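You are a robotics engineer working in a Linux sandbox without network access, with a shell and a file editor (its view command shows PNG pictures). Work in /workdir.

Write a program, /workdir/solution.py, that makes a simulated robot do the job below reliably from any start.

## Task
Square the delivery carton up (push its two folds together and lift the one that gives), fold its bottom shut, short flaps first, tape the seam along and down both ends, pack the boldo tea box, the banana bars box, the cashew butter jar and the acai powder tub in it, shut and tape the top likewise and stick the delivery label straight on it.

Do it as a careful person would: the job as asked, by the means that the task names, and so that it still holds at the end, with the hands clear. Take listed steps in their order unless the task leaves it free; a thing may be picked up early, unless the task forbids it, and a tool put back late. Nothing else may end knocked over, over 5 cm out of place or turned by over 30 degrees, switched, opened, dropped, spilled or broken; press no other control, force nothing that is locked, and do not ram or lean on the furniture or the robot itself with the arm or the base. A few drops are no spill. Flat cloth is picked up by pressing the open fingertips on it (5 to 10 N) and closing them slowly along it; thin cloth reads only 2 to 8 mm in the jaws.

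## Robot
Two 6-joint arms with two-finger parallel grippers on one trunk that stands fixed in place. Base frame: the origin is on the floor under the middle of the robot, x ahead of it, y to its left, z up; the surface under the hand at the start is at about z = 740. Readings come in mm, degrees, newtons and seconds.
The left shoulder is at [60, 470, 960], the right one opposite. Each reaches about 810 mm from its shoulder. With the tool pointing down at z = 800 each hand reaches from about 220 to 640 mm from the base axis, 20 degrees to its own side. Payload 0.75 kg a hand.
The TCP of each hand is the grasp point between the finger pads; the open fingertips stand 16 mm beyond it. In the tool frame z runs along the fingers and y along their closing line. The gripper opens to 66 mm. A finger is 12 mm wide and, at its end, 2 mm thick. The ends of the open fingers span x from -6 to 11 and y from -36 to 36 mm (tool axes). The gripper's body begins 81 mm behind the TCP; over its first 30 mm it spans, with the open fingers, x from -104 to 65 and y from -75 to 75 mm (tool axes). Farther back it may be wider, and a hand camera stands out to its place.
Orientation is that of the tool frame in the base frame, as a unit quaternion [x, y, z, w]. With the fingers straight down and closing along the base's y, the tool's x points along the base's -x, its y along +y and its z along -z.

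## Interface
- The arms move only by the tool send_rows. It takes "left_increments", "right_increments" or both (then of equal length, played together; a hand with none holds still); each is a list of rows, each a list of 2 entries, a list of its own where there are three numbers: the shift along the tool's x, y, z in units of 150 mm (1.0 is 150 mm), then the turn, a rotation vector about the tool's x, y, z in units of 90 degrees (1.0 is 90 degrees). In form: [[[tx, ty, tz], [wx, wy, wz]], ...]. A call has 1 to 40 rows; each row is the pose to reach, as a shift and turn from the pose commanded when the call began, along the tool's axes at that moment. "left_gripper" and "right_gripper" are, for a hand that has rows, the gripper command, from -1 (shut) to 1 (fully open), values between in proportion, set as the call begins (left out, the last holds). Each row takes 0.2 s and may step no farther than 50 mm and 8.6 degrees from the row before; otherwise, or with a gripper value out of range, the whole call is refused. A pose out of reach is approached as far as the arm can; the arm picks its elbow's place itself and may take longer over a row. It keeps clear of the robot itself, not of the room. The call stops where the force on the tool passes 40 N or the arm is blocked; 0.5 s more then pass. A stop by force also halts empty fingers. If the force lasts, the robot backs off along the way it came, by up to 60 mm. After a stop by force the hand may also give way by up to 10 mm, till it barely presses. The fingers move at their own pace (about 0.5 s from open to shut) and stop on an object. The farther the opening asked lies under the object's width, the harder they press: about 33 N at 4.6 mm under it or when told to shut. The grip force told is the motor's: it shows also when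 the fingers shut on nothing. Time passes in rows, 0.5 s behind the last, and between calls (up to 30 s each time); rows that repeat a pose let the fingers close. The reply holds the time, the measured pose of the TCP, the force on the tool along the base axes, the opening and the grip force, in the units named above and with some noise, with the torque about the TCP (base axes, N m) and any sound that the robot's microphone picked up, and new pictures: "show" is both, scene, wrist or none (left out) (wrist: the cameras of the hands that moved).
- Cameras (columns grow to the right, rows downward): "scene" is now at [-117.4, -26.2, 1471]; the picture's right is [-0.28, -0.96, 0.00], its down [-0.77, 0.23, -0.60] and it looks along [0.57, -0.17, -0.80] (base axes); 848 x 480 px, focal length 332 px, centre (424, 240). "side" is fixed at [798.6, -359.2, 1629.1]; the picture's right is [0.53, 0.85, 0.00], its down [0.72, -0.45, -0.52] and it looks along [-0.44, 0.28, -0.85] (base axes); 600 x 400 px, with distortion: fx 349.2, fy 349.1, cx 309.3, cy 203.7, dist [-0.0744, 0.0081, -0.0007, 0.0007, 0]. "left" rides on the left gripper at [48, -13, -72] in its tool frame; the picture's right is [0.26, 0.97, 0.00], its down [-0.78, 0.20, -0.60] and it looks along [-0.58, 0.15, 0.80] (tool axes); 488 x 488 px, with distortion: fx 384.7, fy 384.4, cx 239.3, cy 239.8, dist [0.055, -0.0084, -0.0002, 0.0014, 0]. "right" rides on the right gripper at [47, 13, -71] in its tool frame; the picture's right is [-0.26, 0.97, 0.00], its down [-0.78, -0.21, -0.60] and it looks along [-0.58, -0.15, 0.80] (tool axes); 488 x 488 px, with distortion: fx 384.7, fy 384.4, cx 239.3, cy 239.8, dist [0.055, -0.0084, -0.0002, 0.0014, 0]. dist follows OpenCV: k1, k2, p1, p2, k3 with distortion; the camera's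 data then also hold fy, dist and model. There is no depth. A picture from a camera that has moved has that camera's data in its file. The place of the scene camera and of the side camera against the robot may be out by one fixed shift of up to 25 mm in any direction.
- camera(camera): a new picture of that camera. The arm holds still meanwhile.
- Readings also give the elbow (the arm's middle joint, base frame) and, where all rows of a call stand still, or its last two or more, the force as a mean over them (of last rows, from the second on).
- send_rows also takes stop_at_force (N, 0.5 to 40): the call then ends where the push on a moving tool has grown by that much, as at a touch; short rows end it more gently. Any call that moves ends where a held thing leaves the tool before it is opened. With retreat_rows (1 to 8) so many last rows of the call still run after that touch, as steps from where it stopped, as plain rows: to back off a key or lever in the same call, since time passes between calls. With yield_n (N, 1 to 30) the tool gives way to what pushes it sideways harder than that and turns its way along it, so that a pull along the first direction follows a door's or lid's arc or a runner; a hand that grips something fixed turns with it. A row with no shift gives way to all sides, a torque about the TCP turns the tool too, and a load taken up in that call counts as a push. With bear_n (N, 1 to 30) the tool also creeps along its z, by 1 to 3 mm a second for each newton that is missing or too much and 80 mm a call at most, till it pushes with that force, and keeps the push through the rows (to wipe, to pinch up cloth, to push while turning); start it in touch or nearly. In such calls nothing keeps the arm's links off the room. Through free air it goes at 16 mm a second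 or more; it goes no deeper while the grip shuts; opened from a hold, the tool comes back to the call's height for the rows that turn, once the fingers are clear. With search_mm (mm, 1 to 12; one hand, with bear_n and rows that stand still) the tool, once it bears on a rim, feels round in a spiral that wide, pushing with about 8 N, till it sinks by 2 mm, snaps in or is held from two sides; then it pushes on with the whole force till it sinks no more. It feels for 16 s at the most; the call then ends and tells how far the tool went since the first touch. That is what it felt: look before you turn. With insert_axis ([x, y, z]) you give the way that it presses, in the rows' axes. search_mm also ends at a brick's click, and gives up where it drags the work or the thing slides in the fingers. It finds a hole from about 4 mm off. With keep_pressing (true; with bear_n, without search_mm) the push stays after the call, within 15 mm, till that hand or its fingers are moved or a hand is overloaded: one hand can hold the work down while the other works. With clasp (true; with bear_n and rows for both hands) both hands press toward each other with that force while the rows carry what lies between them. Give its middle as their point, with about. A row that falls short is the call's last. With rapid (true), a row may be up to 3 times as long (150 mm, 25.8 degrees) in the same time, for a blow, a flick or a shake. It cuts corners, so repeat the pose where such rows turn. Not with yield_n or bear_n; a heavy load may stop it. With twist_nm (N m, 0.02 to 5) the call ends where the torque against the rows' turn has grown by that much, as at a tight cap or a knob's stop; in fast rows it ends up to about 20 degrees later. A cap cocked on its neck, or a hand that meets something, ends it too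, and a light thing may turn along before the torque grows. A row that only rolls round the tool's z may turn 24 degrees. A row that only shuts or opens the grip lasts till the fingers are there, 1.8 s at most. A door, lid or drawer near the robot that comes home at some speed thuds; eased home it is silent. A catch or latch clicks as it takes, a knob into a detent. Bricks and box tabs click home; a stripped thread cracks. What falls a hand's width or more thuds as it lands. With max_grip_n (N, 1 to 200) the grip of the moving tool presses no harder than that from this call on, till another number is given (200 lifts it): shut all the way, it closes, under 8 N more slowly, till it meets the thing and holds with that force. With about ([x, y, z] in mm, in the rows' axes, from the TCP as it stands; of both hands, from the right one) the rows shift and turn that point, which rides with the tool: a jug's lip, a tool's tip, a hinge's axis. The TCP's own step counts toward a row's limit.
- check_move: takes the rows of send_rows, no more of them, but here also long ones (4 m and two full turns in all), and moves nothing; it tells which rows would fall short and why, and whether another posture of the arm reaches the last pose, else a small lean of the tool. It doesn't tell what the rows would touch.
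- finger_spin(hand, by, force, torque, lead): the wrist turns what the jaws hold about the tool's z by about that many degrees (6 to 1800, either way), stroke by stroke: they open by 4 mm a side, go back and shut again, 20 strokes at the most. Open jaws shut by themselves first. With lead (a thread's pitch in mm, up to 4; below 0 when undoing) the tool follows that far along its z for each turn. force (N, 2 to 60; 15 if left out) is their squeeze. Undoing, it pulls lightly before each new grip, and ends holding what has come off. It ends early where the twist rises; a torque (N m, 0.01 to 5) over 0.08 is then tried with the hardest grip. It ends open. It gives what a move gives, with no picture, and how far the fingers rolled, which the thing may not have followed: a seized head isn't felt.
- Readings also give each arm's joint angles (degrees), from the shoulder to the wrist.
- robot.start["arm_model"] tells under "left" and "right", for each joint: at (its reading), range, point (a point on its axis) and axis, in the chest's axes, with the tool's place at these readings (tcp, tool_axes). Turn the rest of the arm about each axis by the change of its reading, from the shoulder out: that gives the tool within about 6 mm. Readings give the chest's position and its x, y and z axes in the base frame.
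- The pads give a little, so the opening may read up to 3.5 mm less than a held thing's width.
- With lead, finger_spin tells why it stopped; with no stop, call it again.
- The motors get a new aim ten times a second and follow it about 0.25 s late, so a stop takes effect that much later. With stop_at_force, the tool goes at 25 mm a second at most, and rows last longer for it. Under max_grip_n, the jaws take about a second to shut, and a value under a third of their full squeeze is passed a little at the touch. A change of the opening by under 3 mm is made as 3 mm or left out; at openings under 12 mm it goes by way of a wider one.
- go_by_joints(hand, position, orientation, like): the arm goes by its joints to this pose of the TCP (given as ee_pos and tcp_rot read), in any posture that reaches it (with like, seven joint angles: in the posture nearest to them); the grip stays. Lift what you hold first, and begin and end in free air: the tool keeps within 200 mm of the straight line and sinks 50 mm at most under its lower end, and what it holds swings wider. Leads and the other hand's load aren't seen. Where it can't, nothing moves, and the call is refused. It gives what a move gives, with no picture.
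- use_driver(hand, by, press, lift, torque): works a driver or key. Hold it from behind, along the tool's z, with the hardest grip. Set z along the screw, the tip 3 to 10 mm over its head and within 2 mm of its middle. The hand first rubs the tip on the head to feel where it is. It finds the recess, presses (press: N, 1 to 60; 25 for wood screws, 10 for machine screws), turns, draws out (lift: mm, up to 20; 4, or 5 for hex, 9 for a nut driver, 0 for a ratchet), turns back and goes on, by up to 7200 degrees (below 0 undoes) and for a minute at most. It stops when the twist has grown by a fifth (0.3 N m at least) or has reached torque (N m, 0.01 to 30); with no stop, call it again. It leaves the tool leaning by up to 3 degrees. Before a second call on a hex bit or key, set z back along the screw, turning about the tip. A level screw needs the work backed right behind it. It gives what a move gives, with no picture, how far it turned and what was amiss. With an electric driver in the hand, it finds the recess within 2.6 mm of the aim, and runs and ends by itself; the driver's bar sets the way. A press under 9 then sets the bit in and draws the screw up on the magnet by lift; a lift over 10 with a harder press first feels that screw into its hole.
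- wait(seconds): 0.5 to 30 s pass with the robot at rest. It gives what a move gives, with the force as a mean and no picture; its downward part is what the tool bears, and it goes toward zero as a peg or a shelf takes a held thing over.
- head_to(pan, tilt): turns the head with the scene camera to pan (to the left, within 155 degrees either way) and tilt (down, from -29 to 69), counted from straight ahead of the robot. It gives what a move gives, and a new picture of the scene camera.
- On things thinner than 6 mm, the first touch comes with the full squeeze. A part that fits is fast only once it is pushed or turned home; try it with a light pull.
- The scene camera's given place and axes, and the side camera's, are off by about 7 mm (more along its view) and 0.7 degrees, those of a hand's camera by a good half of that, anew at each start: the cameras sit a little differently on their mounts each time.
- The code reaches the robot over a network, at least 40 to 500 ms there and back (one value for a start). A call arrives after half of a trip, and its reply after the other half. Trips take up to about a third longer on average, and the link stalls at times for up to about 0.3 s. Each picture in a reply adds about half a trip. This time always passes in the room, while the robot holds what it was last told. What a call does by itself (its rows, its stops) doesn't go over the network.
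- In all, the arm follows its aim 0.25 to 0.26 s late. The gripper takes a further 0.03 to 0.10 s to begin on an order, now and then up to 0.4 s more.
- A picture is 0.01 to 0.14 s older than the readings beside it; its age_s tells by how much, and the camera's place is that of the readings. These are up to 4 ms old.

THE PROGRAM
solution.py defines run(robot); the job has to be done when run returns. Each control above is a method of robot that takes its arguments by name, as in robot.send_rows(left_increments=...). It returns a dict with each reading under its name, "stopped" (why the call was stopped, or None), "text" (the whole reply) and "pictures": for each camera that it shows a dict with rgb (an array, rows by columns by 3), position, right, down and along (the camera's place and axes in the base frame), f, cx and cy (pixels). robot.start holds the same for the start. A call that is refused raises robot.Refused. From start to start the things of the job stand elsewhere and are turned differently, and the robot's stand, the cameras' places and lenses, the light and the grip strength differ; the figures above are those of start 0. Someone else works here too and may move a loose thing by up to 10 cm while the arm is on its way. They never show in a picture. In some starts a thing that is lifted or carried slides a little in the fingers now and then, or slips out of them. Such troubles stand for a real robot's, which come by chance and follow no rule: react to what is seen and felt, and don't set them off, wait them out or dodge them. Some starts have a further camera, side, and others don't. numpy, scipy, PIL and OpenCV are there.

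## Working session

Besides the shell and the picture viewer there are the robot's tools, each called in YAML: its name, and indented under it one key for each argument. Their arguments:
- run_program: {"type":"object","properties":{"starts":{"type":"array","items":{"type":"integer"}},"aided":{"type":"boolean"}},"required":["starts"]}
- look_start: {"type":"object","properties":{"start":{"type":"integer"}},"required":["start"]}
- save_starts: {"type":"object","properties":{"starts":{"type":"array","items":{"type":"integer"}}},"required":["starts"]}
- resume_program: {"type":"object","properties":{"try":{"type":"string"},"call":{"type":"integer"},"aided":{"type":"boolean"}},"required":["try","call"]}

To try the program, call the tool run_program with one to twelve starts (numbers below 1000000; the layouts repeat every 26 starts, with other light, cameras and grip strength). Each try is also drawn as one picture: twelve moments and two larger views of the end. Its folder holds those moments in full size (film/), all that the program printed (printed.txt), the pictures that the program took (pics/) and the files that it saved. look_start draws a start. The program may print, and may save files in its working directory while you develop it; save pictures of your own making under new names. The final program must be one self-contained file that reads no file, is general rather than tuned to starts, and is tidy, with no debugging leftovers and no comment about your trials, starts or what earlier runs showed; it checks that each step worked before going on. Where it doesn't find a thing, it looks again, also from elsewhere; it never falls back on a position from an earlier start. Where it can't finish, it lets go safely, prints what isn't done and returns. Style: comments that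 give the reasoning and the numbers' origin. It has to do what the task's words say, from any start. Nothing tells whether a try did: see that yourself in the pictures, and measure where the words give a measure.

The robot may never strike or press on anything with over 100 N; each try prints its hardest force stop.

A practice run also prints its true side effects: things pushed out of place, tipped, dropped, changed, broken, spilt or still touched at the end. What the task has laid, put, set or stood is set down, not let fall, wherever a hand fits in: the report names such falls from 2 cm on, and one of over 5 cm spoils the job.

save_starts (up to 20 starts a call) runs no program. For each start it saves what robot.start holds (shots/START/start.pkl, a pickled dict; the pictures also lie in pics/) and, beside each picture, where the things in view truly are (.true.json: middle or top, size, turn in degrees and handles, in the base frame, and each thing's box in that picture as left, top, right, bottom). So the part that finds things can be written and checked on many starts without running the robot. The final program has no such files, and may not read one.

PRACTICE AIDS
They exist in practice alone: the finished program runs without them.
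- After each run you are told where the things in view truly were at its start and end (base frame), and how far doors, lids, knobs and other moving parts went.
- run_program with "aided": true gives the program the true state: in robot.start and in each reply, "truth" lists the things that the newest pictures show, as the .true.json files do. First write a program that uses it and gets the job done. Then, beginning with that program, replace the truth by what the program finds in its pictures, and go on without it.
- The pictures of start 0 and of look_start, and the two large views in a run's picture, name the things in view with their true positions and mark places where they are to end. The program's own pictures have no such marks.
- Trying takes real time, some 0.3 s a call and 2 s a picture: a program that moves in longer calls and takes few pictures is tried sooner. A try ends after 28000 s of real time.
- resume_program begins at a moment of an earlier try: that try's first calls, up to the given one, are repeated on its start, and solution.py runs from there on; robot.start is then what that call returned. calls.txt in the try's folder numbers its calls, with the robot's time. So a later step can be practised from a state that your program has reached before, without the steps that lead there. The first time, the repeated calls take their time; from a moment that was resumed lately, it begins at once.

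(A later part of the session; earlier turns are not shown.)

View /workdir/v/a.png

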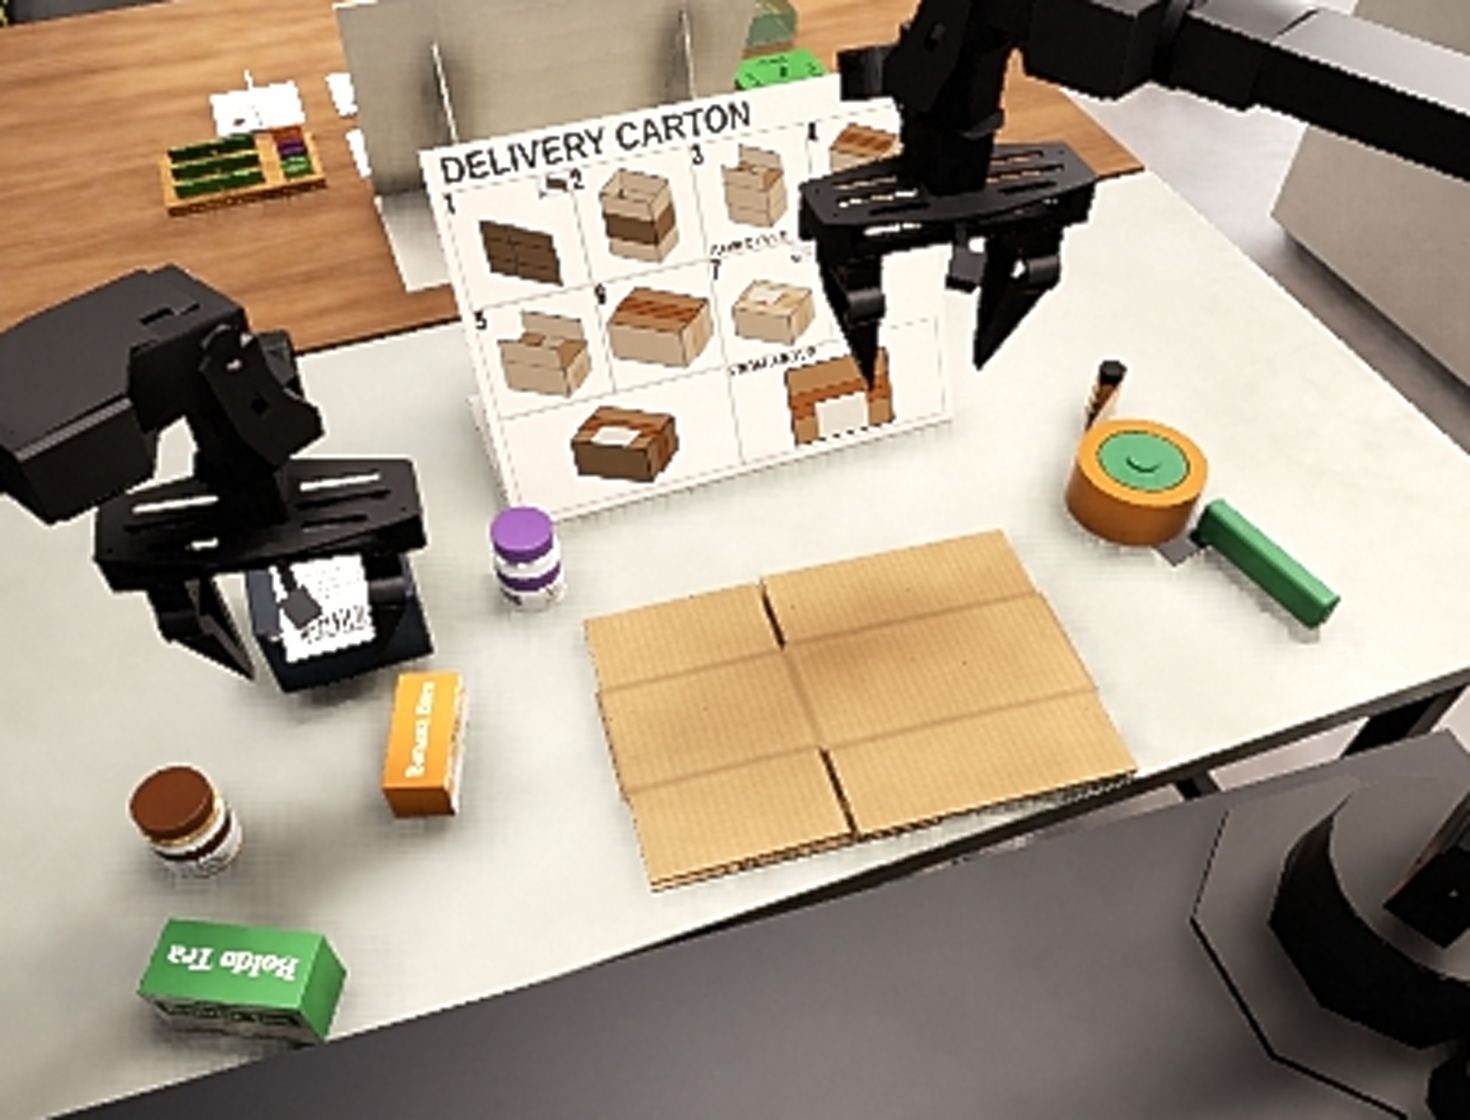

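View /workdir/v/b.png

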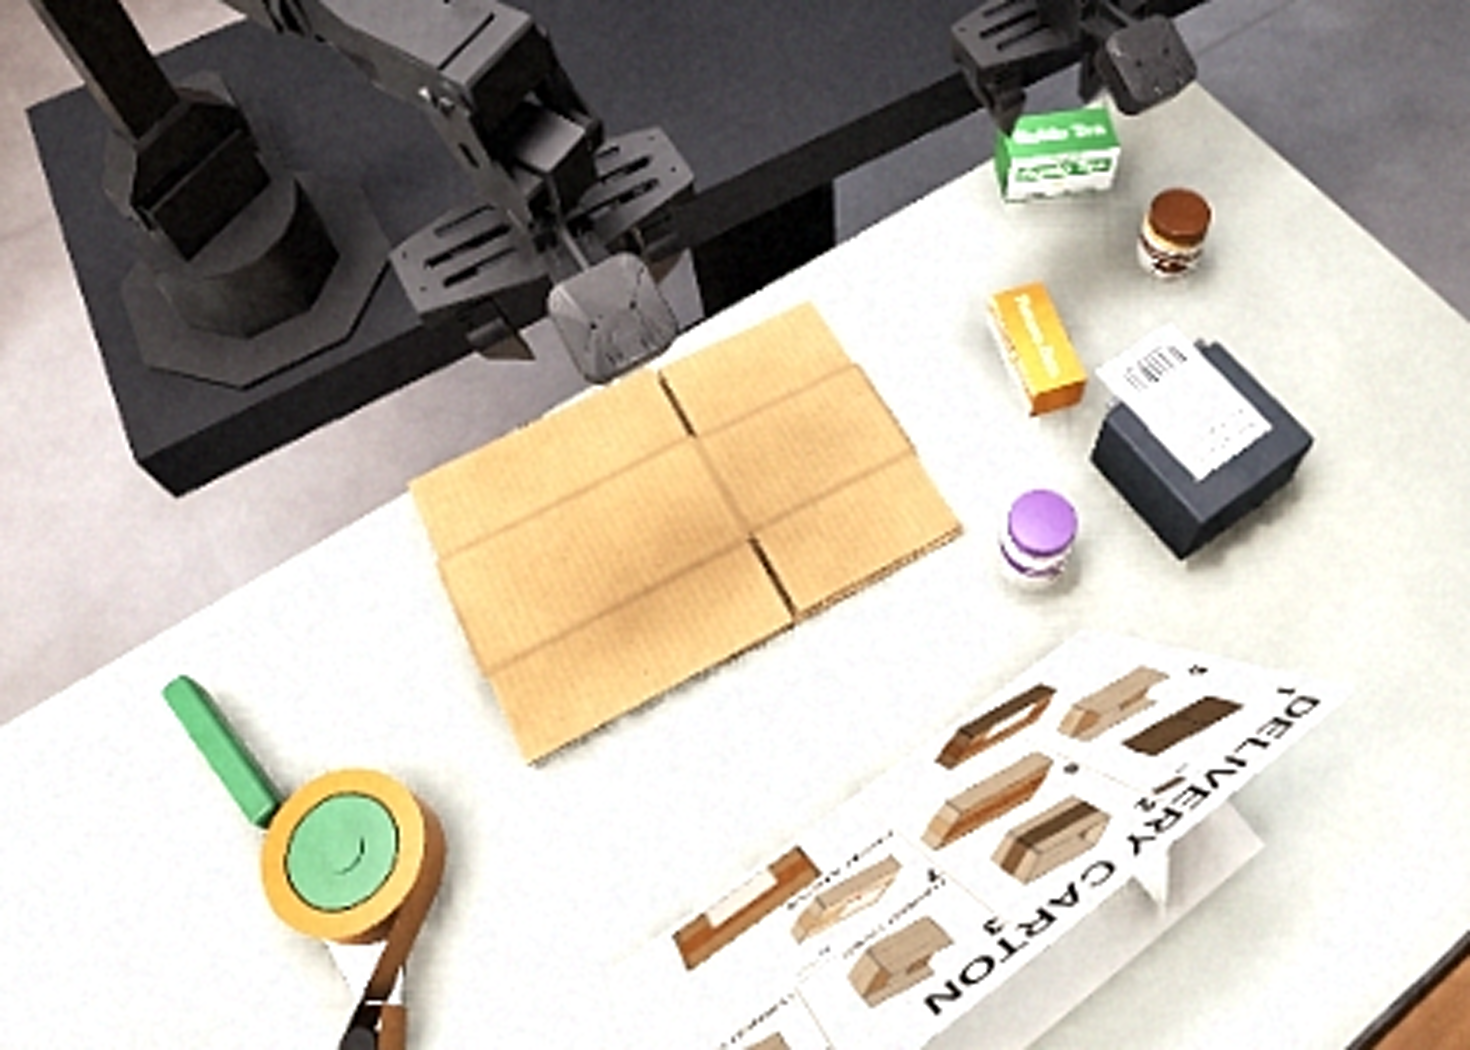

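```bash
cd /workdir; python3 -c "
import json,pickle,glob
for s in range(26):
    d=pickle.load(open(f'shots/{s}/start.pkl','rb'))
    th={}
    for f in glob.glob(f'shots/{s}/pics/*.true.json'):
        for t in json.load(open(f))['things']: th[t['name']]=t
    print('==',s,list(d['pictures']),d['left_ee_pos'],d['right_ee_pos'],d['head pan, tilt'],d['chest position'], d['arm_model']['left']['point'][1], d['pictures']['scene']['position'],d['pictures']['scene']['f'])
    for n,t in th.items():
        if 'flap' in n: continue
        print('   ',n,t.get('centre',t.get('top')),t.get('size'),t.get('yaw'),t.get('tilt'),t.get('pivot',''),t.get('now',''))
"
```

```text
== 0 ['scene', 'right', 'left', 'side'] [342.8, 81.0, 972.7] [390.9, -288.6, 1050.0] [-16.3, 53.5] [-0.1, 0.0, 960.0] [60.0, 470.0, 0.0] [-117.4  -26.2 1471. ] 332.3
    boldo tea box [259.0, 185.0, 770.0] [100.0, 50.0, 60.0] 67.0 0  
    delivery carton inside [339.0, -188.0, 818.0] [208.0, 138.0] -92.0 None  
    banana bars box [415.0, 50.0, 761.0] [100.0, 45.0, 42.0] -15.0 0  
    cashew butter jar [389.0, 217.0, 773.0] [54.0, 54.0, 66.0] 52.0 0  
    acai powder tub [558.0, -55.0, 777.0] [52.0, 52.0, 75.0] 93.0 0  
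    delivery label [535.0, 95.0, 815.0] [76.0, 114.0, 0.0] -87.0 0  
    label feeder [561.0, 96.0, 777.0] [120.0, 118.0, 75.0] -87.0 0  
    delivery carton back wall [379.0, -339.0, 751.0] None None None [375.0, -449.0, 749.0] 178.0
    delivery carton left wall [385.0, -154.0, 748.0] None None None [382.0, -229.0, 749.0] 2.0
    leaflet [736.0, -259.0, 873.0] [420.0, 193.0, 265.0] -87.0 0  
== 1 ['scene', 'right', 'left', 'side'] [282.2, 58.2, 1052.1] [346.1, -234.1, 1057.2] [-12.5, 47.7] [-0.1, -0.0, 959.9] [60.0, 470.0, 0.0] [-108.1  -22.  1480.7] 306.0
    delivery carton [439.0, -197.0, 742.0] [220.0, 101.0, 4.0] -102.0 0  
    boldo tea box [357.0, -24.0, 770.0] [100.0, 50.0, 60.0] 172.0 0  
    delivery carton inside [396.0, -187.0, 818.0] [208.0, 138.0] -102.0 None  
    banana bars box [502.0, 0.0, 761.0] [100.0, 45.0, 42.0] 114.0 0  
    cashew butter jar [419.0, 119.0, 773.0] [54.0, 54.0, 66.0] 64.0 0  
    acai powder tub [509.0, 125.0, 777.0] [52.0, 52.0, 75.0] -25.0 0  
    delivery label [618.0, 61.0, 815.0] [76.0, 114.0, 0.0] -102.0 0  
    delivery carton back wall [407.0, -343.0, 751.0] None None None [384.0, -451.0, 749.0] 178.0
    delivery carton left wall [447.0, -163.0, 748.0] None None None [431.0, -236.0, 749.0] 2.0
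    leaflet [715.0, -333.0, 873.0] [420.0, 193.0, 265.0] -102.0 0  
== 2 ['scene', 'right', 'left', 'side'] [307.1, 173.8, 1098.9] [337.7, -97.3, 971.5] [-5.0, 44.9] [-0.2, -0.1, 960.1] [60.0, 470.0, 0.0] [-102.5   -9.1 1485.8] 324.9
    delivery carton [515.0, -51.0, 742.0] [220.0, 101.0, 4.0] -74.0 0  
    boldo tea box [318.0, 165.0, 770.0] [100.0, 50.0, 60.0] -28.0 0  
    delivery carton inside [473.0, -63.0, 818.0] [208.0, 138.0] -74.0 None  
    banana bars box [440.0, 120.0, 761.0] [100.0, 45.0, 42.0] 83.0 0  
    cashew butter jar [306.0, 310.0, 773.0] [54.0, 54.0, 66.0] 152.0 0  
    acai powder tub [414.0, 368.0, 777.0] [52.0, 52.0, 75.0] 67.0 0  
    delivery label [561.0, 186.0, 815.0] [76.0, 114.0, 0.0] -52.0 0  
    delivery carton left wall [506.0, -17.0, 748.0] None None None [527.0, -89.0, 749.0] 2.0
    delivery carton back wall [557.0, -195.0, 751.0] None None None [588.0, -301.0, 749.0] 178.0
    label feeder [582.0, 203.0, 777.0] [120.0, 118.0, 75.0] -52.0 0  
== 3 ['scene', 'right', 'left', 'side'] [342.2, 84.5, 1006.8] [381.6, -265.2, 1067.3] [-2.2, 49.2] [-0.0, -0.1, 959.9] [60.0, 470.0, 0.0] [-107.7   -3.8 1478.1] 354.1
    delivery carton [359.0, -195.0, 742.0] [220.0, 101.0, 4.0] -80.0 0  
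    boldo tea box [349.0, 46.0, 770.0] [100.0, 50.0, 60.0] -91.0 0  
    delivery carton inside [315.0, -202.0, 818.0] [208.0, 138.0] -80.0 None  
    banana bars box [524.0, -2.0, 761.0] [100.0, 45.0, 42.0] -13.0 0  
    cashew butter jar [309.0, 182.0, 773.0] [54.0, 54.0, 66.0] 19.0 0  
    acai powder tub [392.0, 177.0, 777.0] [52.0, 52.0, 75.0] -7.0 0  
    delivery label [555.0, 121.0, 815.0] [76.0, 114.0, 0.0] -70.0 0  
    delivery carton back wall [384.0, -342.0, 751.0] None None None [403.0, -451.0, 749.0] 178.0
    delivery carton left wall [353.0, -160.0, 748.0] None None None [366.0, -234.0, 749.0] 2.0
    label feeder [580.0, 130.0, 777.0] [120.0, 118.0, 75.0] -70.0 0  
== 4 ['scene', 'right', 'left', 'side'] [349.9, 36.3, 1002.8] [358.9, -265.7, 1004.6] [-0.4, 54.7] [-0.0, -0.1, 960.1] [60.0, 470.0, 0.0] [-1.1550e+02 -6.0000e-01  1.4688e+03] 399.0
    delivery carton [342.0, -188.0, 742.0] [220.0, 101.0, 4.0] -92.0 0  
    boldo tea box [301.0, 87.0, 770.0] [100.0, 50.0, 60.0] 76.0 0  
    delivery carton inside [297.0, -186.0, 818.0] [208.0, 138.0] -92.0 None  
    banana bars box [373.0, -23.0, 761.0] [100.0, 45.0, 42.0] 0.0 0  
    cashew butter jar [477.0, -22.0, 773.0] [54.0, 54.0, 66.0] -114.0 0  
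    acai powder tub [413.0, 158.0, 777.0] [52.0, 52.0, 75.0] 64.0 0  
    delivery label [580.0, 87.0, 815.0] [76.0, 114.0, 0.0] -71.0 0  
    delivery carton back wall [337.0, -338.0, 751.0] None None None [334.0, -448.0, 749.0] 178.0
    delivery carton left wall [343.0, -153.0, 748.0] None None None [341.0, -228.0, 749.0] 2.0
    label feeder [605.0, 95.0, 777.0] [120.0, 118.0, 75.0] -71.0 0  
== 5 ['scene', 'right', 'left', 'side'] [335.5, 109.6, 1030.5] [362.3, -206.2, 1031.8] [11.8, 56.6] [0.0, 0.0, 959.8] [60.0, 470.0, 0.0] [-120.2   18.2 1465.9] 303.3
    boldo tea box [361.0, 120.0, 770.0] [100.0, 50.0, 60.0] -33.0 0  
    delivery carton inside [377.0, -218.0, 818.0] [208.0, 138.0] -69.0 None  
    banana bars box [484.0, 0.0, 761.0] [100.0, 45.0, 42.0] 174.0 0  
    cashew butter jar [399.0, 293.0, 773.0] [54.0, 54.0, 66.0] 91.0 0  
    acai powder tub [469.0, 193.0, 777.0] [52.0, 52.0, 75.0] 145.0 0  
    delivery label [596.0, 134.0, 815.0] [76.0, 114.0, 0.0] -77.0 0  
    delivery carton left wall [407.0, -170.0, 748.0] None None None [433.0, -240.0, 749.0] 2.0
    delivery carton back wall [473.0, -343.0, 751.0] None None None [512.0, -445.0, 749.0] 178.0
    label feeder [621.0, 140.0, 777.0] [120.0, 118.0, 75.0] -77.0 0  
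== 6 ['scene', 'right', 'left', 'side'] [350.0, 33.9, 1003.6] [382.4, -303.7, 1058.0] [7.8, 44.5] [0.2, 0.1, 959.9] [60.0, 470.0, 0.0] [-102.6   14.2 1486.4] 318.9
    boldo tea box [333.0, 28.0, 770.0] [100.0, 50.0, 60.0] 166.0 0  
    delivery carton inside [421.0, -263.0, 818.0] [208.0, 138.0] -119.0 None  
    banana bars box [427.0, -89.0, 761.0] [100.0, 45.0, 42.0] 172.0 0  
    cashew butter jar [307.0, 166.0, 773.0] [54.0, 54.0, 66.0] 167.0 0  
    acai powder tub [512.0, 145.0, 777.0] [52.0, 52.0, 75.0] 1.0 0  
    delivery label [513.0, 19.0, 815.0] [76.0, 114.0, 0.0] -93.0 0  
    label feeder [539.0, 18.0, 777.0] [120.0, 118.0, 75.0] -93.0 0  
    delivery carton left wall [477.0, -254.0, 748.0] None None None [440.0, -320.0, 749.0] 2.0
    delivery carton back wall [386.0, -416.0, 751.0] None None None [333.0, -512.0, 749.0] 178.0
    delivery carton right wall [369.0, -447.0, 744.0] None None None [406.0, -381.0, 743.0] 2.0
== 7 ['scene', 'right', 'left', 'side'] [388.0, 622.0, 961.7] [407.0, -409.9, 1015.9] [-16.5, 58.0] [0.0, -0.0, 960.1] [60.0, 470.0, 0.0] [-124.   -24.6 1463.8] 327.1
    boldo tea box [347.0, -28.0, 770.0] [100.0, 50.0, 60.0] -78.0 0  
    delivery carton inside [396.0, -294.0, 818.0] [208.0, 138.0] -110.0 None  
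    banana bars box [447.0, -5.0, 761.0] [100.0, 45.0, 42.0] 104.0 0  
    cashew butter jar [470.0, 106.0, 773.0] [54.0, 54.0, 66.0] -88.0 0  
    acai powder tub [427.0, 206.0, 777.0] [52.0, 52.0, 75.0] -84.0 0  
    delivery label [602.0, -29.0, 815.0] [76.0, 114.0, 0.0] -64.0 0  
    delivery carton back wall [386.0, -450.0, 751.0] None None None [348.0, -553.0, 749.0] 178.0
    delivery carton right wall [374.0, -483.0, 744.0] None None None [400.0, -413.0, 743.0] 2.0
    delivery carton left wall [450.0, -276.0, 748.0] None None None [424.0, -347.0, 749.0] 2.0
== 8 ['scene', 'right', 'left', 'side'] [320.6, 149.0, 1058.7] [320.2, -148.3, 1012.5] [-7.3, 56.0] [0.2, -0.1, 959.9] [60.0, 470.0, 0.0] [-118.2  -11.4 1466.9] 330.8
    delivery carton [481.0, -144.0, 742.0] [220.0, 101.0, 4.0] -74.0 0  
    boldo tea box [329.0, 47.0, 770.0] [100.0, 50.0, 60.0] -66.0 0  
    delivery carton inside [438.0, -156.0, 818.0] [208.0, 138.0] -74.0 None  
    banana bars box [461.0, 230.0, 761.0] [100.0, 45.0, 42.0] -167.0 0  
    cashew butter jar [445.0, 87.0, 773.0] [54.0, 54.0, 66.0] 72.0 0  
    acai powder tub [329.0, 262.0, 777.0] [52.0, 52.0, 75.0] 134.0 0  
    delivery label [643.0, 153.0, 815.0] [76.0, 114.0, 0.0] -75.0 0  
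    delivery carton left wall [472.0, -110.0, 748.0] None None None [492.0, -183.0, 749.0] 2.0
    delivery carton back wall [522.0, -288.0, 751.0] None None None [552.0, -394.0, 749.0] 178.0
== 9 ['scene', 'right', 'left', 'side'] [261.6, 124.4, 1073.3] [367.9, -197.1, 1028.3] [-1.8, 41.4] [0.2, -0.2, 960.1] [60.0, 470.0, 0.0] [ -98.1   -3.4 1492.3] 372.5
    delivery carton [510.0, -129.0, 742.0] [220.0, 101.0, 4.0] -101.0 0  
    boldo tea box [404.0, 315.0, 770.0] [100.0, 50.0, 60.0] -38.0 0  
    delivery carton inside [466.0, -121.0, 818.0] [208.0, 138.0] -101.0 None  
    banana bars box [444.0, 167.0, 761.0] [100.0, 45.0, 42.0] 180.0 0  
    cashew butter jar [488.0, 85.0, 773.0] [54.0, 54.0, 66.0] 94.0 0  
    acai powder tub [361.0, 38.0, 777.0] [52.0, 52.0, 75.0] -105.0 0  
    delivery label [685.0, 147.0, 815.0] [76.0, 114.0, 0.0] -89.0 0  
    delivery carton back wall [481.0, -276.0, 751.0] None None None [461.0, -384.0, 749.0] 178.0
    delivery carton left wall [516.0, -95.0, 748.0] None None None [502.0, -168.0, 749.0] 2.0
    green tape gun [538.0, -516.0, 769.0] [307.0, 125.0, 58.0] 16.0 0  
== 10 ['scene', 'right', 'left', 'side'] [282.3, 56.5, 1058.5] [313.4, -161.5, 1083.8] [-9.0, 56.1] [-0.1, 0.2, 960.1] [60.0, 470.0, 0.0] [-118.7  -14.  1466.7] 321.6
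    delivery carton [545.0, -190.0, 742.0] [220.0, 101.0, 4.0] -89.0 0  
    boldo tea box [445.0, 222.0, 770.0] [100.0, 50.0, 60.0] -172.0 0  
    delivery carton inside [501.0, -190.0, 818.0] [208.0, 138.0] -89.0 None  
    banana bars box [550.0, 33.0, 761.0] [100.0, 45.0, 42.0] -116.0 0  
    cashew butter jar [375.0, -81.0, 773.0] [54.0, 54.0, 66.0] -157.0 0  
    acai powder tub [559.0, 241.0, 777.0] [52.0, 52.0, 75.0] -137.0 0  
    delivery label [663.0, 101.0, 815.0] [76.0, 114.0, 0.0] -89.0 0  
    delivery carton left wall [545.0, -155.0, 748.0] None None None [546.0, -230.0, 749.0] 2.0
    delivery carton back wall [547.0, -340.0, 751.0] None None None [548.0, -450.0, 749.0] 178.0
== 11 ['scene', 'right', 'left', 'side'] [257.8, 130.0, 1098.6] [391.8, -139.4, 971.4] [-4.8, 57.1] [-0.1, 0.0, 960.0] [60.0, 470.0, 0.0] [-119.4   -7.4 1465.2] 290.9
    delivery carton [496.0, -88.0, 742.0] [220.0, 101.0, 4.0] -84.0 0  
    boldo tea box [343.0, 76.0, 770.0] [100.0, 50.0, 60.0] -102.0 0  
    delivery carton inside [451.0, -92.0, 818.0] [208.0, 138.0] -84.0 None  
    banana bars box [532.0, 126.0, 761.0] [100.0, 45.0, 42.0] 76.0 0  
    cashew butter jar [335.0, 319.0, 773.0] [54.0, 54.0, 66.0] 2.0 0  
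    acai powder tub [355.0, 201.0, 777.0] [52.0, 52.0, 75.0] -172.0 0  
    delivery label [619.0, 234.0, 815.0] [76.0, 114.0, 0.0] -79.0 0  
    delivery carton left wall [492.0, -53.0, 748.0] None None None [500.0, -127.0, 749.0] 2.0
    delivery carton back wall [511.0, -237.0, 751.0] None None None [522.0, -346.0, 749.0] 178.0
== 12 ['scene', 'right', 'left', 'side'] [424.6, 756.6, 1000.4] [404.0, -228.7, 1010.4] [15.9, 45.5] [0.0, -0.0, 959.9] [60.0, 470.0, 0.0] [-106.8   28.5 1484.7] 334.6
    delivery carton [457.0, -182.0, 742.0] [220.0, 101.0, 4.0] -91.0 0  
    boldo tea box [366.0, 257.0, 770.0] [100.0, 50.0, 60.0] -120.0 0  
    delivery carton inside [413.0, -182.0, 818.0] [208.0, 138.0] -91.0 None  
    banana bars box [463.0, 54.0, 761.0] [100.0, 45.0, 42.0] -57.0 0  
    cashew butter jar [334.0, 24.0, 773.0] [54.0, 54.0, 66.0] -71.0 0  
    acai powder tub [525.0, 237.0, 777.0] [52.0, 52.0, 75.0] 113.0 0  
    delivery label [580.0, 106.0, 815.0] [76.0, 114.0, 0.0] -91.0 0  
    delivery carton left wall [457.0, -147.0, 748.0] None None None [457.0, -222.0, 749.0] 2.0
    delivery carton back wall [455.0, -332.0, 751.0] None None None [454.0, -442.0, 749.0] 178.0
    leaflet [755.0, -261.0, 873.0] [420.0, 193.0, 265.0] -91.0 0  
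== 13 ['scene', 'right', 'left', 'side'] [351.3, 14.9, 969.9] [420.1, -316.6, 1060.8] [9.2, 59.0] [-0.0, -0.1, 960.1] [60.0, 470.0, 0.0] [-123.3   13.5 1462.3] 306.6
    delivery carton [424.0, -277.0, 742.0] [220.0, 101.0, 4.0] -103.0 0  
    boldo tea box [368.0, -18.0, 770.0] [100.0, 50.0, 60.0] -111.0 0  
    delivery carton inside [381.0, -267.0, 818.0] [208.0, 138.0] -103.0 None  
    banana bars box [461.0, -52.0, 761.0] [100.0, 45.0, 42.0] -113.0 0  
    cashew butter jar [510.0, 61.0, 773.0] [54.0, 54.0, 66.0] -111.0 0  
    acai powder tub [425.0, 162.0, 777.0] [52.0, 52.0, 75.0] 59.0 0  
    delivery label [625.0, 53.0, 815.0] [76.0, 114.0, 0.0] -102.0 0  
    delivery carton left wall [432.0, -243.0, 748.0] None None None [415.0, -316.0, 749.0] 2.0
    delivery carton back wall [391.0, -423.0, 751.0] None None None [366.0, -530.0, 749.0] 178.0
    label feeder [650.0, 48.0, 777.0] [120.0, 118.0, 75.0] -102.0 0  
== 14 ['scene', 'right', 'left', 'side'] [323.7, 141.8, 1030.0] [340.1, -91.1, 1033.4] [-11.4, 57.7] [-0.0, 0.2, 959.8] [60.0, 470.0, 0.0] [-121.8  -17.2 1464.3] 333.6
    delivery carton [494.0, -122.0, 742.0] [220.0, 101.0, 4.0] -87.0 0  
    boldo tea box [350.0, 119.0, 770.0] [100.0, 50.0, 60.0] -76.0 0  
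    delivery carton inside [449.0, -124.0, 818.0] [208.0, 138.0] -87.0 None  
    banana bars box [516.0, 120.0, 761.0] [100.0, 45.0, 42.0] -158.0 0  
    cashew butter jar [456.0, 366.0, 773.0] [54.0, 54.0, 66.0] -75.0 0  
    acai powder tub [441.0, 256.0, 777.0] [52.0, 52.0, 75.0] 126.0 0  
    delivery label [661.0, 174.0, 815.0] [76.0, 114.0, 0.0] -67.0 0  
    delivery carton left wall [492.0, -87.0, 748.0] None None None [496.0, -162.0, 749.0] 2.0
    delivery carton back wall [501.0, -272.0, 751.0] None None None [507.0, -382.0, 749.0] 178.0
== 15 ['scene', 'right', 'left', 'side'] [342.9, 81.5, 998.1] [393.7, -292.8, 1021.3] [13.6, 54.6] [0.0, 0.0, 960.1] [60.0, 470.0, 0.0] [-117.8   21.7 1469.1] 315.7
    delivery carton [456.0, -224.0, 742.0] [220.0, 101.0, 4.0] -54.0 0  
    boldo tea box [323.0, 72.0, 770.0] [100.0, 50.0, 60.0] 3.0 0  
    delivery carton inside [421.0, -250.0, 818.0] [208.0, 138.0] -54.0 None  
    banana bars box [447.0, -17.0, 761.0] [100.0, 45.0, 42.0] 129.0 0  
    cashew butter jar [327.0, 189.0, 773.0] [54.0, 54.0, 66.0] 18.0 0  
    acai powder tub [470.0, 207.0, 777.0] [52.0, 52.0, 75.0] -107.0 0  
    delivery label [587.0, 48.0, 815.0] [76.0, 114.0, 0.0] -73.0 0  
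    delivery carton left wall [436.0, -195.0, 748.0] None None None [480.0, -256.0, 749.0] 2.0
    delivery carton back wall [546.0, -344.0, 751.0] None None None [611.0, -433.0, 749.0] 178.0
    label feeder [611.0, 55.0, 777.0] [120.0, 118.0, 75.0] -73.0 0  
== 16 ['scene', 'right', 'left', 'side'] [348.5, 230.9, 1033.9] [342.4, -80.1, 996.6] [-6.0, 60.4] [-0.0, 0.0, 960.0] [60.0, 470.0, 0.0] [-124.8   -8.6 1460.2] 378.0
    delivery carton [346.0, -88.0, 742.0] [220.0, 101.0, 4.0] -84.0 0  
    boldo tea box [285.0, 174.0, 770.0] [100.0, 50.0, 60.0] -11.0 0  
    delivery carton inside [301.0, -93.0, 818.0] [208.0, 138.0] -84.0 None  
    banana bars box [430.0, 108.0, 761.0] [100.0, 45.0, 42.0] -7.0 0  
    cashew butter jar [329.0, 310.0, 773.0] [54.0, 54.0, 66.0] 128.0 0  
    acai powder tub [506.0, 275.0, 777.0] [52.0, 52.0, 75.0] 122.0 0  
    delivery label [587.0, 128.0, 815.0] [76.0, 114.0, 0.0] -74.0 0  
    delivery carton left wall [342.0, -53.0, 748.0] None None None [350.0, -128.0, 749.0] 2.0
    delivery carton back wall [362.0, -237.0, 751.0] None None None [374.0, -347.0, 749.0] 178.0
    label feeder [612.0, 136.0, 777.0] [120.0, 118.0, 75.0] -74.0 0  
== 17 ['scene', 'right', 'left', 'side'] [345.3, 66.2, 971.0] [360.7, -209.1, 1038.2] [15.4, 49.0] [-0.2, 0.1, 960.1] [60.0, 470.0, 0.0] [-111.    26.5 1478.4] 311.5
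    delivery carton [378.0, -207.0, 742.0] [220.0, 101.0, 4.0] -83.0 0  
    boldo tea box [369.0, 84.0, 770.0] [100.0, 50.0, 60.0] -19.0 0  
    delivery carton inside [334.0, -212.0, 818.0] [208.0, 138.0] -83.0 None  
    banana bars box [445.0, -34.0, 761.0] [100.0, 45.0, 42.0] -22.0 0  
    cashew butter jar [339.0, -15.0, 773.0] [54.0, 54.0, 66.0] 173.0 0  
    acai powder tub [428.0, 263.0, 777.0] [52.0, 52.0, 75.0] -57.0 0  
    delivery label [526.0, 80.0, 815.0] [76.0, 114.0, 0.0] -77.0 0  
    label feeder [551.0, 86.0, 777.0] [120.0, 118.0, 75.0] -77.0 0  
    delivery carton left wall [374.0, -172.0, 748.0] None None None [383.0, -247.0, 749.0] 2.0
    delivery carton back wall [395.0, -356.0, 751.0] None None None [408.0, -465.0, 749.0] 178.0
== 18 ['scene', 'right', 'left', 'side'] [340.0, 93.9, 1028.1] [373.4, -280.1, 1073.0] [7.4, 55.9] [-0.1, -0.1, 959.9] [60.0, 470.0, 0.0] [-118.    11.5 1467. ] 370.9
    delivery carton [434.0, -186.0, 742.0] [220.0, 101.0, 4.0] -78.0 0  
    boldo tea box [309.0, 8.0, 770.0] [100.0, 50.0, 60.0] 107.0 0  
    delivery carton inside [391.0, -195.0, 818.0] [208.0, 138.0] -78.0 None  
    banana bars box [493.0, -25.0, 761.0] [100.0, 45.0, 42.0] 170.0 0  
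    cashew butter jar [333.0, 112.0, 773.0] [54.0, 54.0, 66.0] -97.0 0  
    acai powder tub [461.0, 182.0, 777.0] [52.0, 52.0, 75.0] 134.0 0  
    delivery label [565.0, 89.0, 815.0] [76.0, 114.0, 0.0] -101.0 0  
    delivery carton back wall [465.0, -333.0, 751.0] None None None [487.0, -441.0, 749.0] 178.0
    delivery carton left wall [427.0, -152.0, 748.0] None None None [442.0, -225.0, 749.0] 2.0
    label feeder [590.0, 84.0, 777.0] [120.0, 118.0, 75.0] -101.0 0  
== 19 ['scene', 'right', 'left', 'side'] [269.5, 104.7, 1064.8] [329.5, -123.5, 1016.7] [-12.5, 53.6] [0.0, -0.1, 960.0] [60.0, 470.0, 0.0] [-116.   -20.2 1470.7] 393.3
    delivery carton [390.0, -133.0, 742.0] [220.0, 101.0, 4.0] -74.0 0  
    boldo tea box [394.0, 66.0, 770.0] [100.0, 50.0, 60.0] -109.0 0  
    delivery carton inside [347.0, -145.0, 818.0] [208.0, 138.0] -74.0 None  
    banana bars box [529.0, 83.0, 761.0] [100.0, 45.0, 42.0] 62.0 0  
    cashew butter jar [401.0, 183.0, 773.0] [54.0, 54.0, 66.0] -109.0 0  
    acai powder tub [446.0, 281.0, 777.0] [52.0, 52.0, 75.0] 71.0 0  
    delivery label [657.0, 156.0, 815.0] [76.0, 114.0, 0.0] -83.0 0  
    delivery carton left wall [380.0, -99.0, 748.0] None None None [401.0, -171.0, 749.0] 2.0
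    delivery carton back wall [431.0, -277.0, 751.0] None None None [461.0, -383.0, 749.0] 178.0
== 20 ['scene', 'right', 'left', 'side'] [336.1, 248.9, 1069.1] [339.9, -91.3, 996.6] [-0.7, 38.2] [-0.1, 0.1, 959.8] [60.0, 470.0, 0.0] [-9.4800e+01 -1.4000e+00  1.4984e+03] 307.6
    delivery carton [437.0, -76.0, 742.0] [220.0, 101.0, 4.0] -76.0 0  
    boldo tea box [369.0, 186.0, 770.0] [100.0, 50.0, 60.0] 95.0 0  
    delivery carton inside [393.0, -87.0, 818.0] [208.0, 138.0] -76.0 None  
    banana bars box [485.0, 143.0, 761.0] [100.0, 45.0, 42.0] -133.0 0  
    cashew butter jar [440.0, 245.0, 773.0] [54.0, 54.0, 66.0] 102.0 0  
    acai powder tub [467.0, 339.0, 777.0] [52.0, 52.0, 75.0] 178.0 0  
    delivery label [637.0, 264.0, 815.0] [76.0, 114.0, 0.0] -98.0 0  
    delivery carton left wall [428.0, -42.0, 748.0] None None None [446.0, -115.0, 749.0] 2.0
    delivery carton back wall [472.0, -222.0, 751.0] None None None [497.0, -329.0, 749.0] 178.0
== 21 ['scene', 'right', 'left', 'side'] [347.8, 52.8, 970.5] [344.2, -279.9, 995.5] [2.4, 57.8] [-0.0, 0.0, 960.1] [60.0, 470.0, 0.0] [-120.3    3.6 1464.1] 361.3
    delivery carton [490.0, -228.0, 742.0] [220.0, 101.0, 4.0] -86.0 0  
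    boldo tea box [300.0, 91.0, 770.0] [100.0, 50.0, 60.0] -95.0 0  
    delivery carton inside [445.0, -232.0, 818.0] [208.0, 138.0] -86.0 None  
    banana bars box [335.0, 218.0, 761.0] [100.0, 45.0, 42.0] -117.0 0  
    cashew butter jar [383.0, -14.0, 773.0] [54.0, 54.0, 66.0] -6.0 0  
    acai powder tub [526.0, -21.0, 777.0] [52.0, 52.0, 75.0] -39.0 0  
    delivery label [566.0, 153.0, 815.0] [76.0, 114.0, 0.0] -97.0 0  
    delivery carton left wall [487.0, -193.0, 748.0] None None None [493.0, -268.0, 749.0] 2.0
    delivery carton back wall [502.0, -378.0, 751.0] None None None [510.0, -487.0, 749.0] 178.0
    label feeder [592.0, 150.0, 777.0] [120.0, 118.0, 75.0] -97.0 0  
== 22 ['scene', 'right', 'left', 'side'] [351.6, 6.3, 970.0] [374.2, -384.2, 1046.9] [-24.5, 51.0] [-0.1, 0.1, 960.1] [60.0, 470.0, 0.0] [-118.8  -40.2 1475. ] 365.0
    boldo tea box [383.0, -60.0, 770.0] [100.0, 50.0, 60.0] -135.0 0  
    delivery carton inside [385.0, -265.0, 818.0] [208.0, 138.0] -124.0 None  
    banana bars box [508.0, -99.0, 761.0] [100.0, 45.0, 42.0] 24.0 0  
    cashew butter jar [387.0, 73.0, 773.0] [54.0, 54.0, 66.0] -99.0 0  
    acai powder tub [447.0, 142.0, 777.0] [52.0, 52.0, 75.0] -83.0 0  
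    delivery label [544.0, 31.0, 815.0] [76.0, 114.0, 0.0] -110.0 0  
    label feeder [569.0, 22.0, 777.0] [120.0, 118.0, 75.0] -110.0 0  
    delivery carton back wall [338.0, -415.0, 751.0] None None None [276.0, -506.0, 749.0] 178.0
    delivery carton left wall [441.0, -261.0, 748.0] None None None [399.0, -323.0, 749.0] 2.0
    green tape gun [325.0, -679.0, 769.0] [307.0, 125.0, 58.0] -8.0 0  
== 23 ['scene', 'right', 'left', 'side'] [351.0, 21.5, 970.1] [399.5, -335.9, 1027.3] [-18.3, 46.7] [0.1, -0.1, 959.9] [60.0, 470.0, 0.0] [-109.6  -32.2 1482.5] 363.7
    boldo tea box [334.0, -63.0, 770.0] [100.0, 50.0, 60.0] 97.0 0  
    delivery carton inside [315.0, -274.0, 818.0] [208.0, 138.0] -83.0 None  
    banana bars box [443.0, -10.0, 761.0] [100.0, 45.0, 42.0] 107.0 0  
    cashew butter jar [393.0, 149.0, 773.0] [54.0, 54.0, 66.0] 70.0 0  
    acai powder tub [527.0, 112.0, 777.0] [52.0, 52.0, 75.0] -76.0 0  
    delivery label [646.0, 67.0, 815.0] [76.0, 114.0, 0.0] -128.0 0  
    delivery carton back wall [378.0, -417.0, 751.0] None None None [391.0, -526.0, 749.0] 178.0
    delivery carton left wall [355.0, -233.0, 748.0] None None None [364.0, -308.0, 749.0] 2.0
    label feeder [666.0, 51.0, 777.0] [120.0, 118.0, 75.0] -128.0 0  
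    green tape gun [401.0, -657.0, 769.0] [307.0, 125.0, 58.0] 9.0 0  
== 24 ['scene', 'right', 'left', 'side'] [323.3, 141.4, 1046.9] [322.4, -142.8, 1045.5] [-12.1, 57.1] [-0.1, -0.1, 959.9] [60.0, 470.0, 0.0] [-121.1  -18.4 1465.1] 367.1
    delivery carton [500.0, -167.0, 742.0] [220.0, 101.0, 4.0] -73.0 0  
    boldo tea box [330.0, 75.0, 770.0] [100.0, 50.0, 60.0] -78.0 0  
    delivery carton inside [457.0, -180.0, 818.0] [208.0, 138.0] -73.0 None  
    banana bars box [471.0, 68.0, 761.0] [100.0, 45.0, 42.0] 70.0 0  
    cashew butter jar [319.0, 217.0, 773.0] [54.0, 54.0, 66.0] -141.0 0  
    acai powder tub [472.0, 245.0, 777.0] [52.0, 52.0, 75.0] 63.0 0  
    delivery label [614.0, 172.0, 815.0] [76.0, 114.0, 0.0] -79.0 0  
    delivery carton left wall [490.0, -133.0, 748.0] None None None [512.0, -205.0, 749.0] 2.0
    delivery carton back wall [544.0, -310.0, 751.0] None None None [577.0, -415.0, 749.0] 178.0
    label feeder [639.0, 177.0, 777.0] [120.0, 118.0, 75.0] -79.0 0  
== 25 ['scene', 'right', 'left', 'side'] [323.7, 140.1, 1011.1] [321.8, -144.0, 1032.6] [14.2, 42.6] [-0.0, 0.1, 960.2] [60.0, 470.0, 0.0] [-102.7   26.3 1490. ] 315.8
    delivery carton [489.0, -153.0, 742.0] [220.0, 101.0, 4.0] -84.0 0  
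    boldo tea box [334.0, 48.0, 770.0] [100.0, 50.0, 60.0] -92.0 0  
    delivery carton inside [445.0, -158.0, 818.0] [208.0, 138.0] -84.0 None  
    banana bars box [496.0, 71.0, 761.0] [100.0, 45.0, 42.0] 30.0 0  
    cashew butter jar [376.0, 285.0, 773.0] [54.0, 54.0, 66.0] 108.0 0  
    acai powder tub [542.0, 207.0, 777.0] [52.0, 52.0, 75.0] 168.0 0  
    delivery label [670.0, 129.0, 815.0] [76.0, 114.0, 0.0] -73.0 0  
    delivery carton left wall [486.0, -118.0, 748.0] None None None [493.0, -193.0, 749.0] 2.0
    delivery carton back wall [504.0, -303.0, 751.0] None None None [515.0, -412.0, 749.0] 178.0
    label feeder [695.0, 137.0, 777.0] [120.0, 118.0, 75.0] -73.0 0  
```

```bash
cd /workdir; python3 -c "
import cv2,numpy as np
for k in range(3):
    ims=[]
    for s in range(k*9,k*9+9):
        if s<26:
            a=cv2.imread(f'shots/{s}/pics/000_scene.png')[40:420,120:760].copy()
            cv2.putText(a,str(s),(10,30),0,1,(0,0,255),2)
        else: a=np.zeros((380,640,3),np.uint8)
        ims.append(a)
    cv2.imwrite(f'v/m{k}.png',np.vstack([np.hstack(ims[i:i+3]) for i in (0,3,6)]))
"
```

```text
(no output)
```

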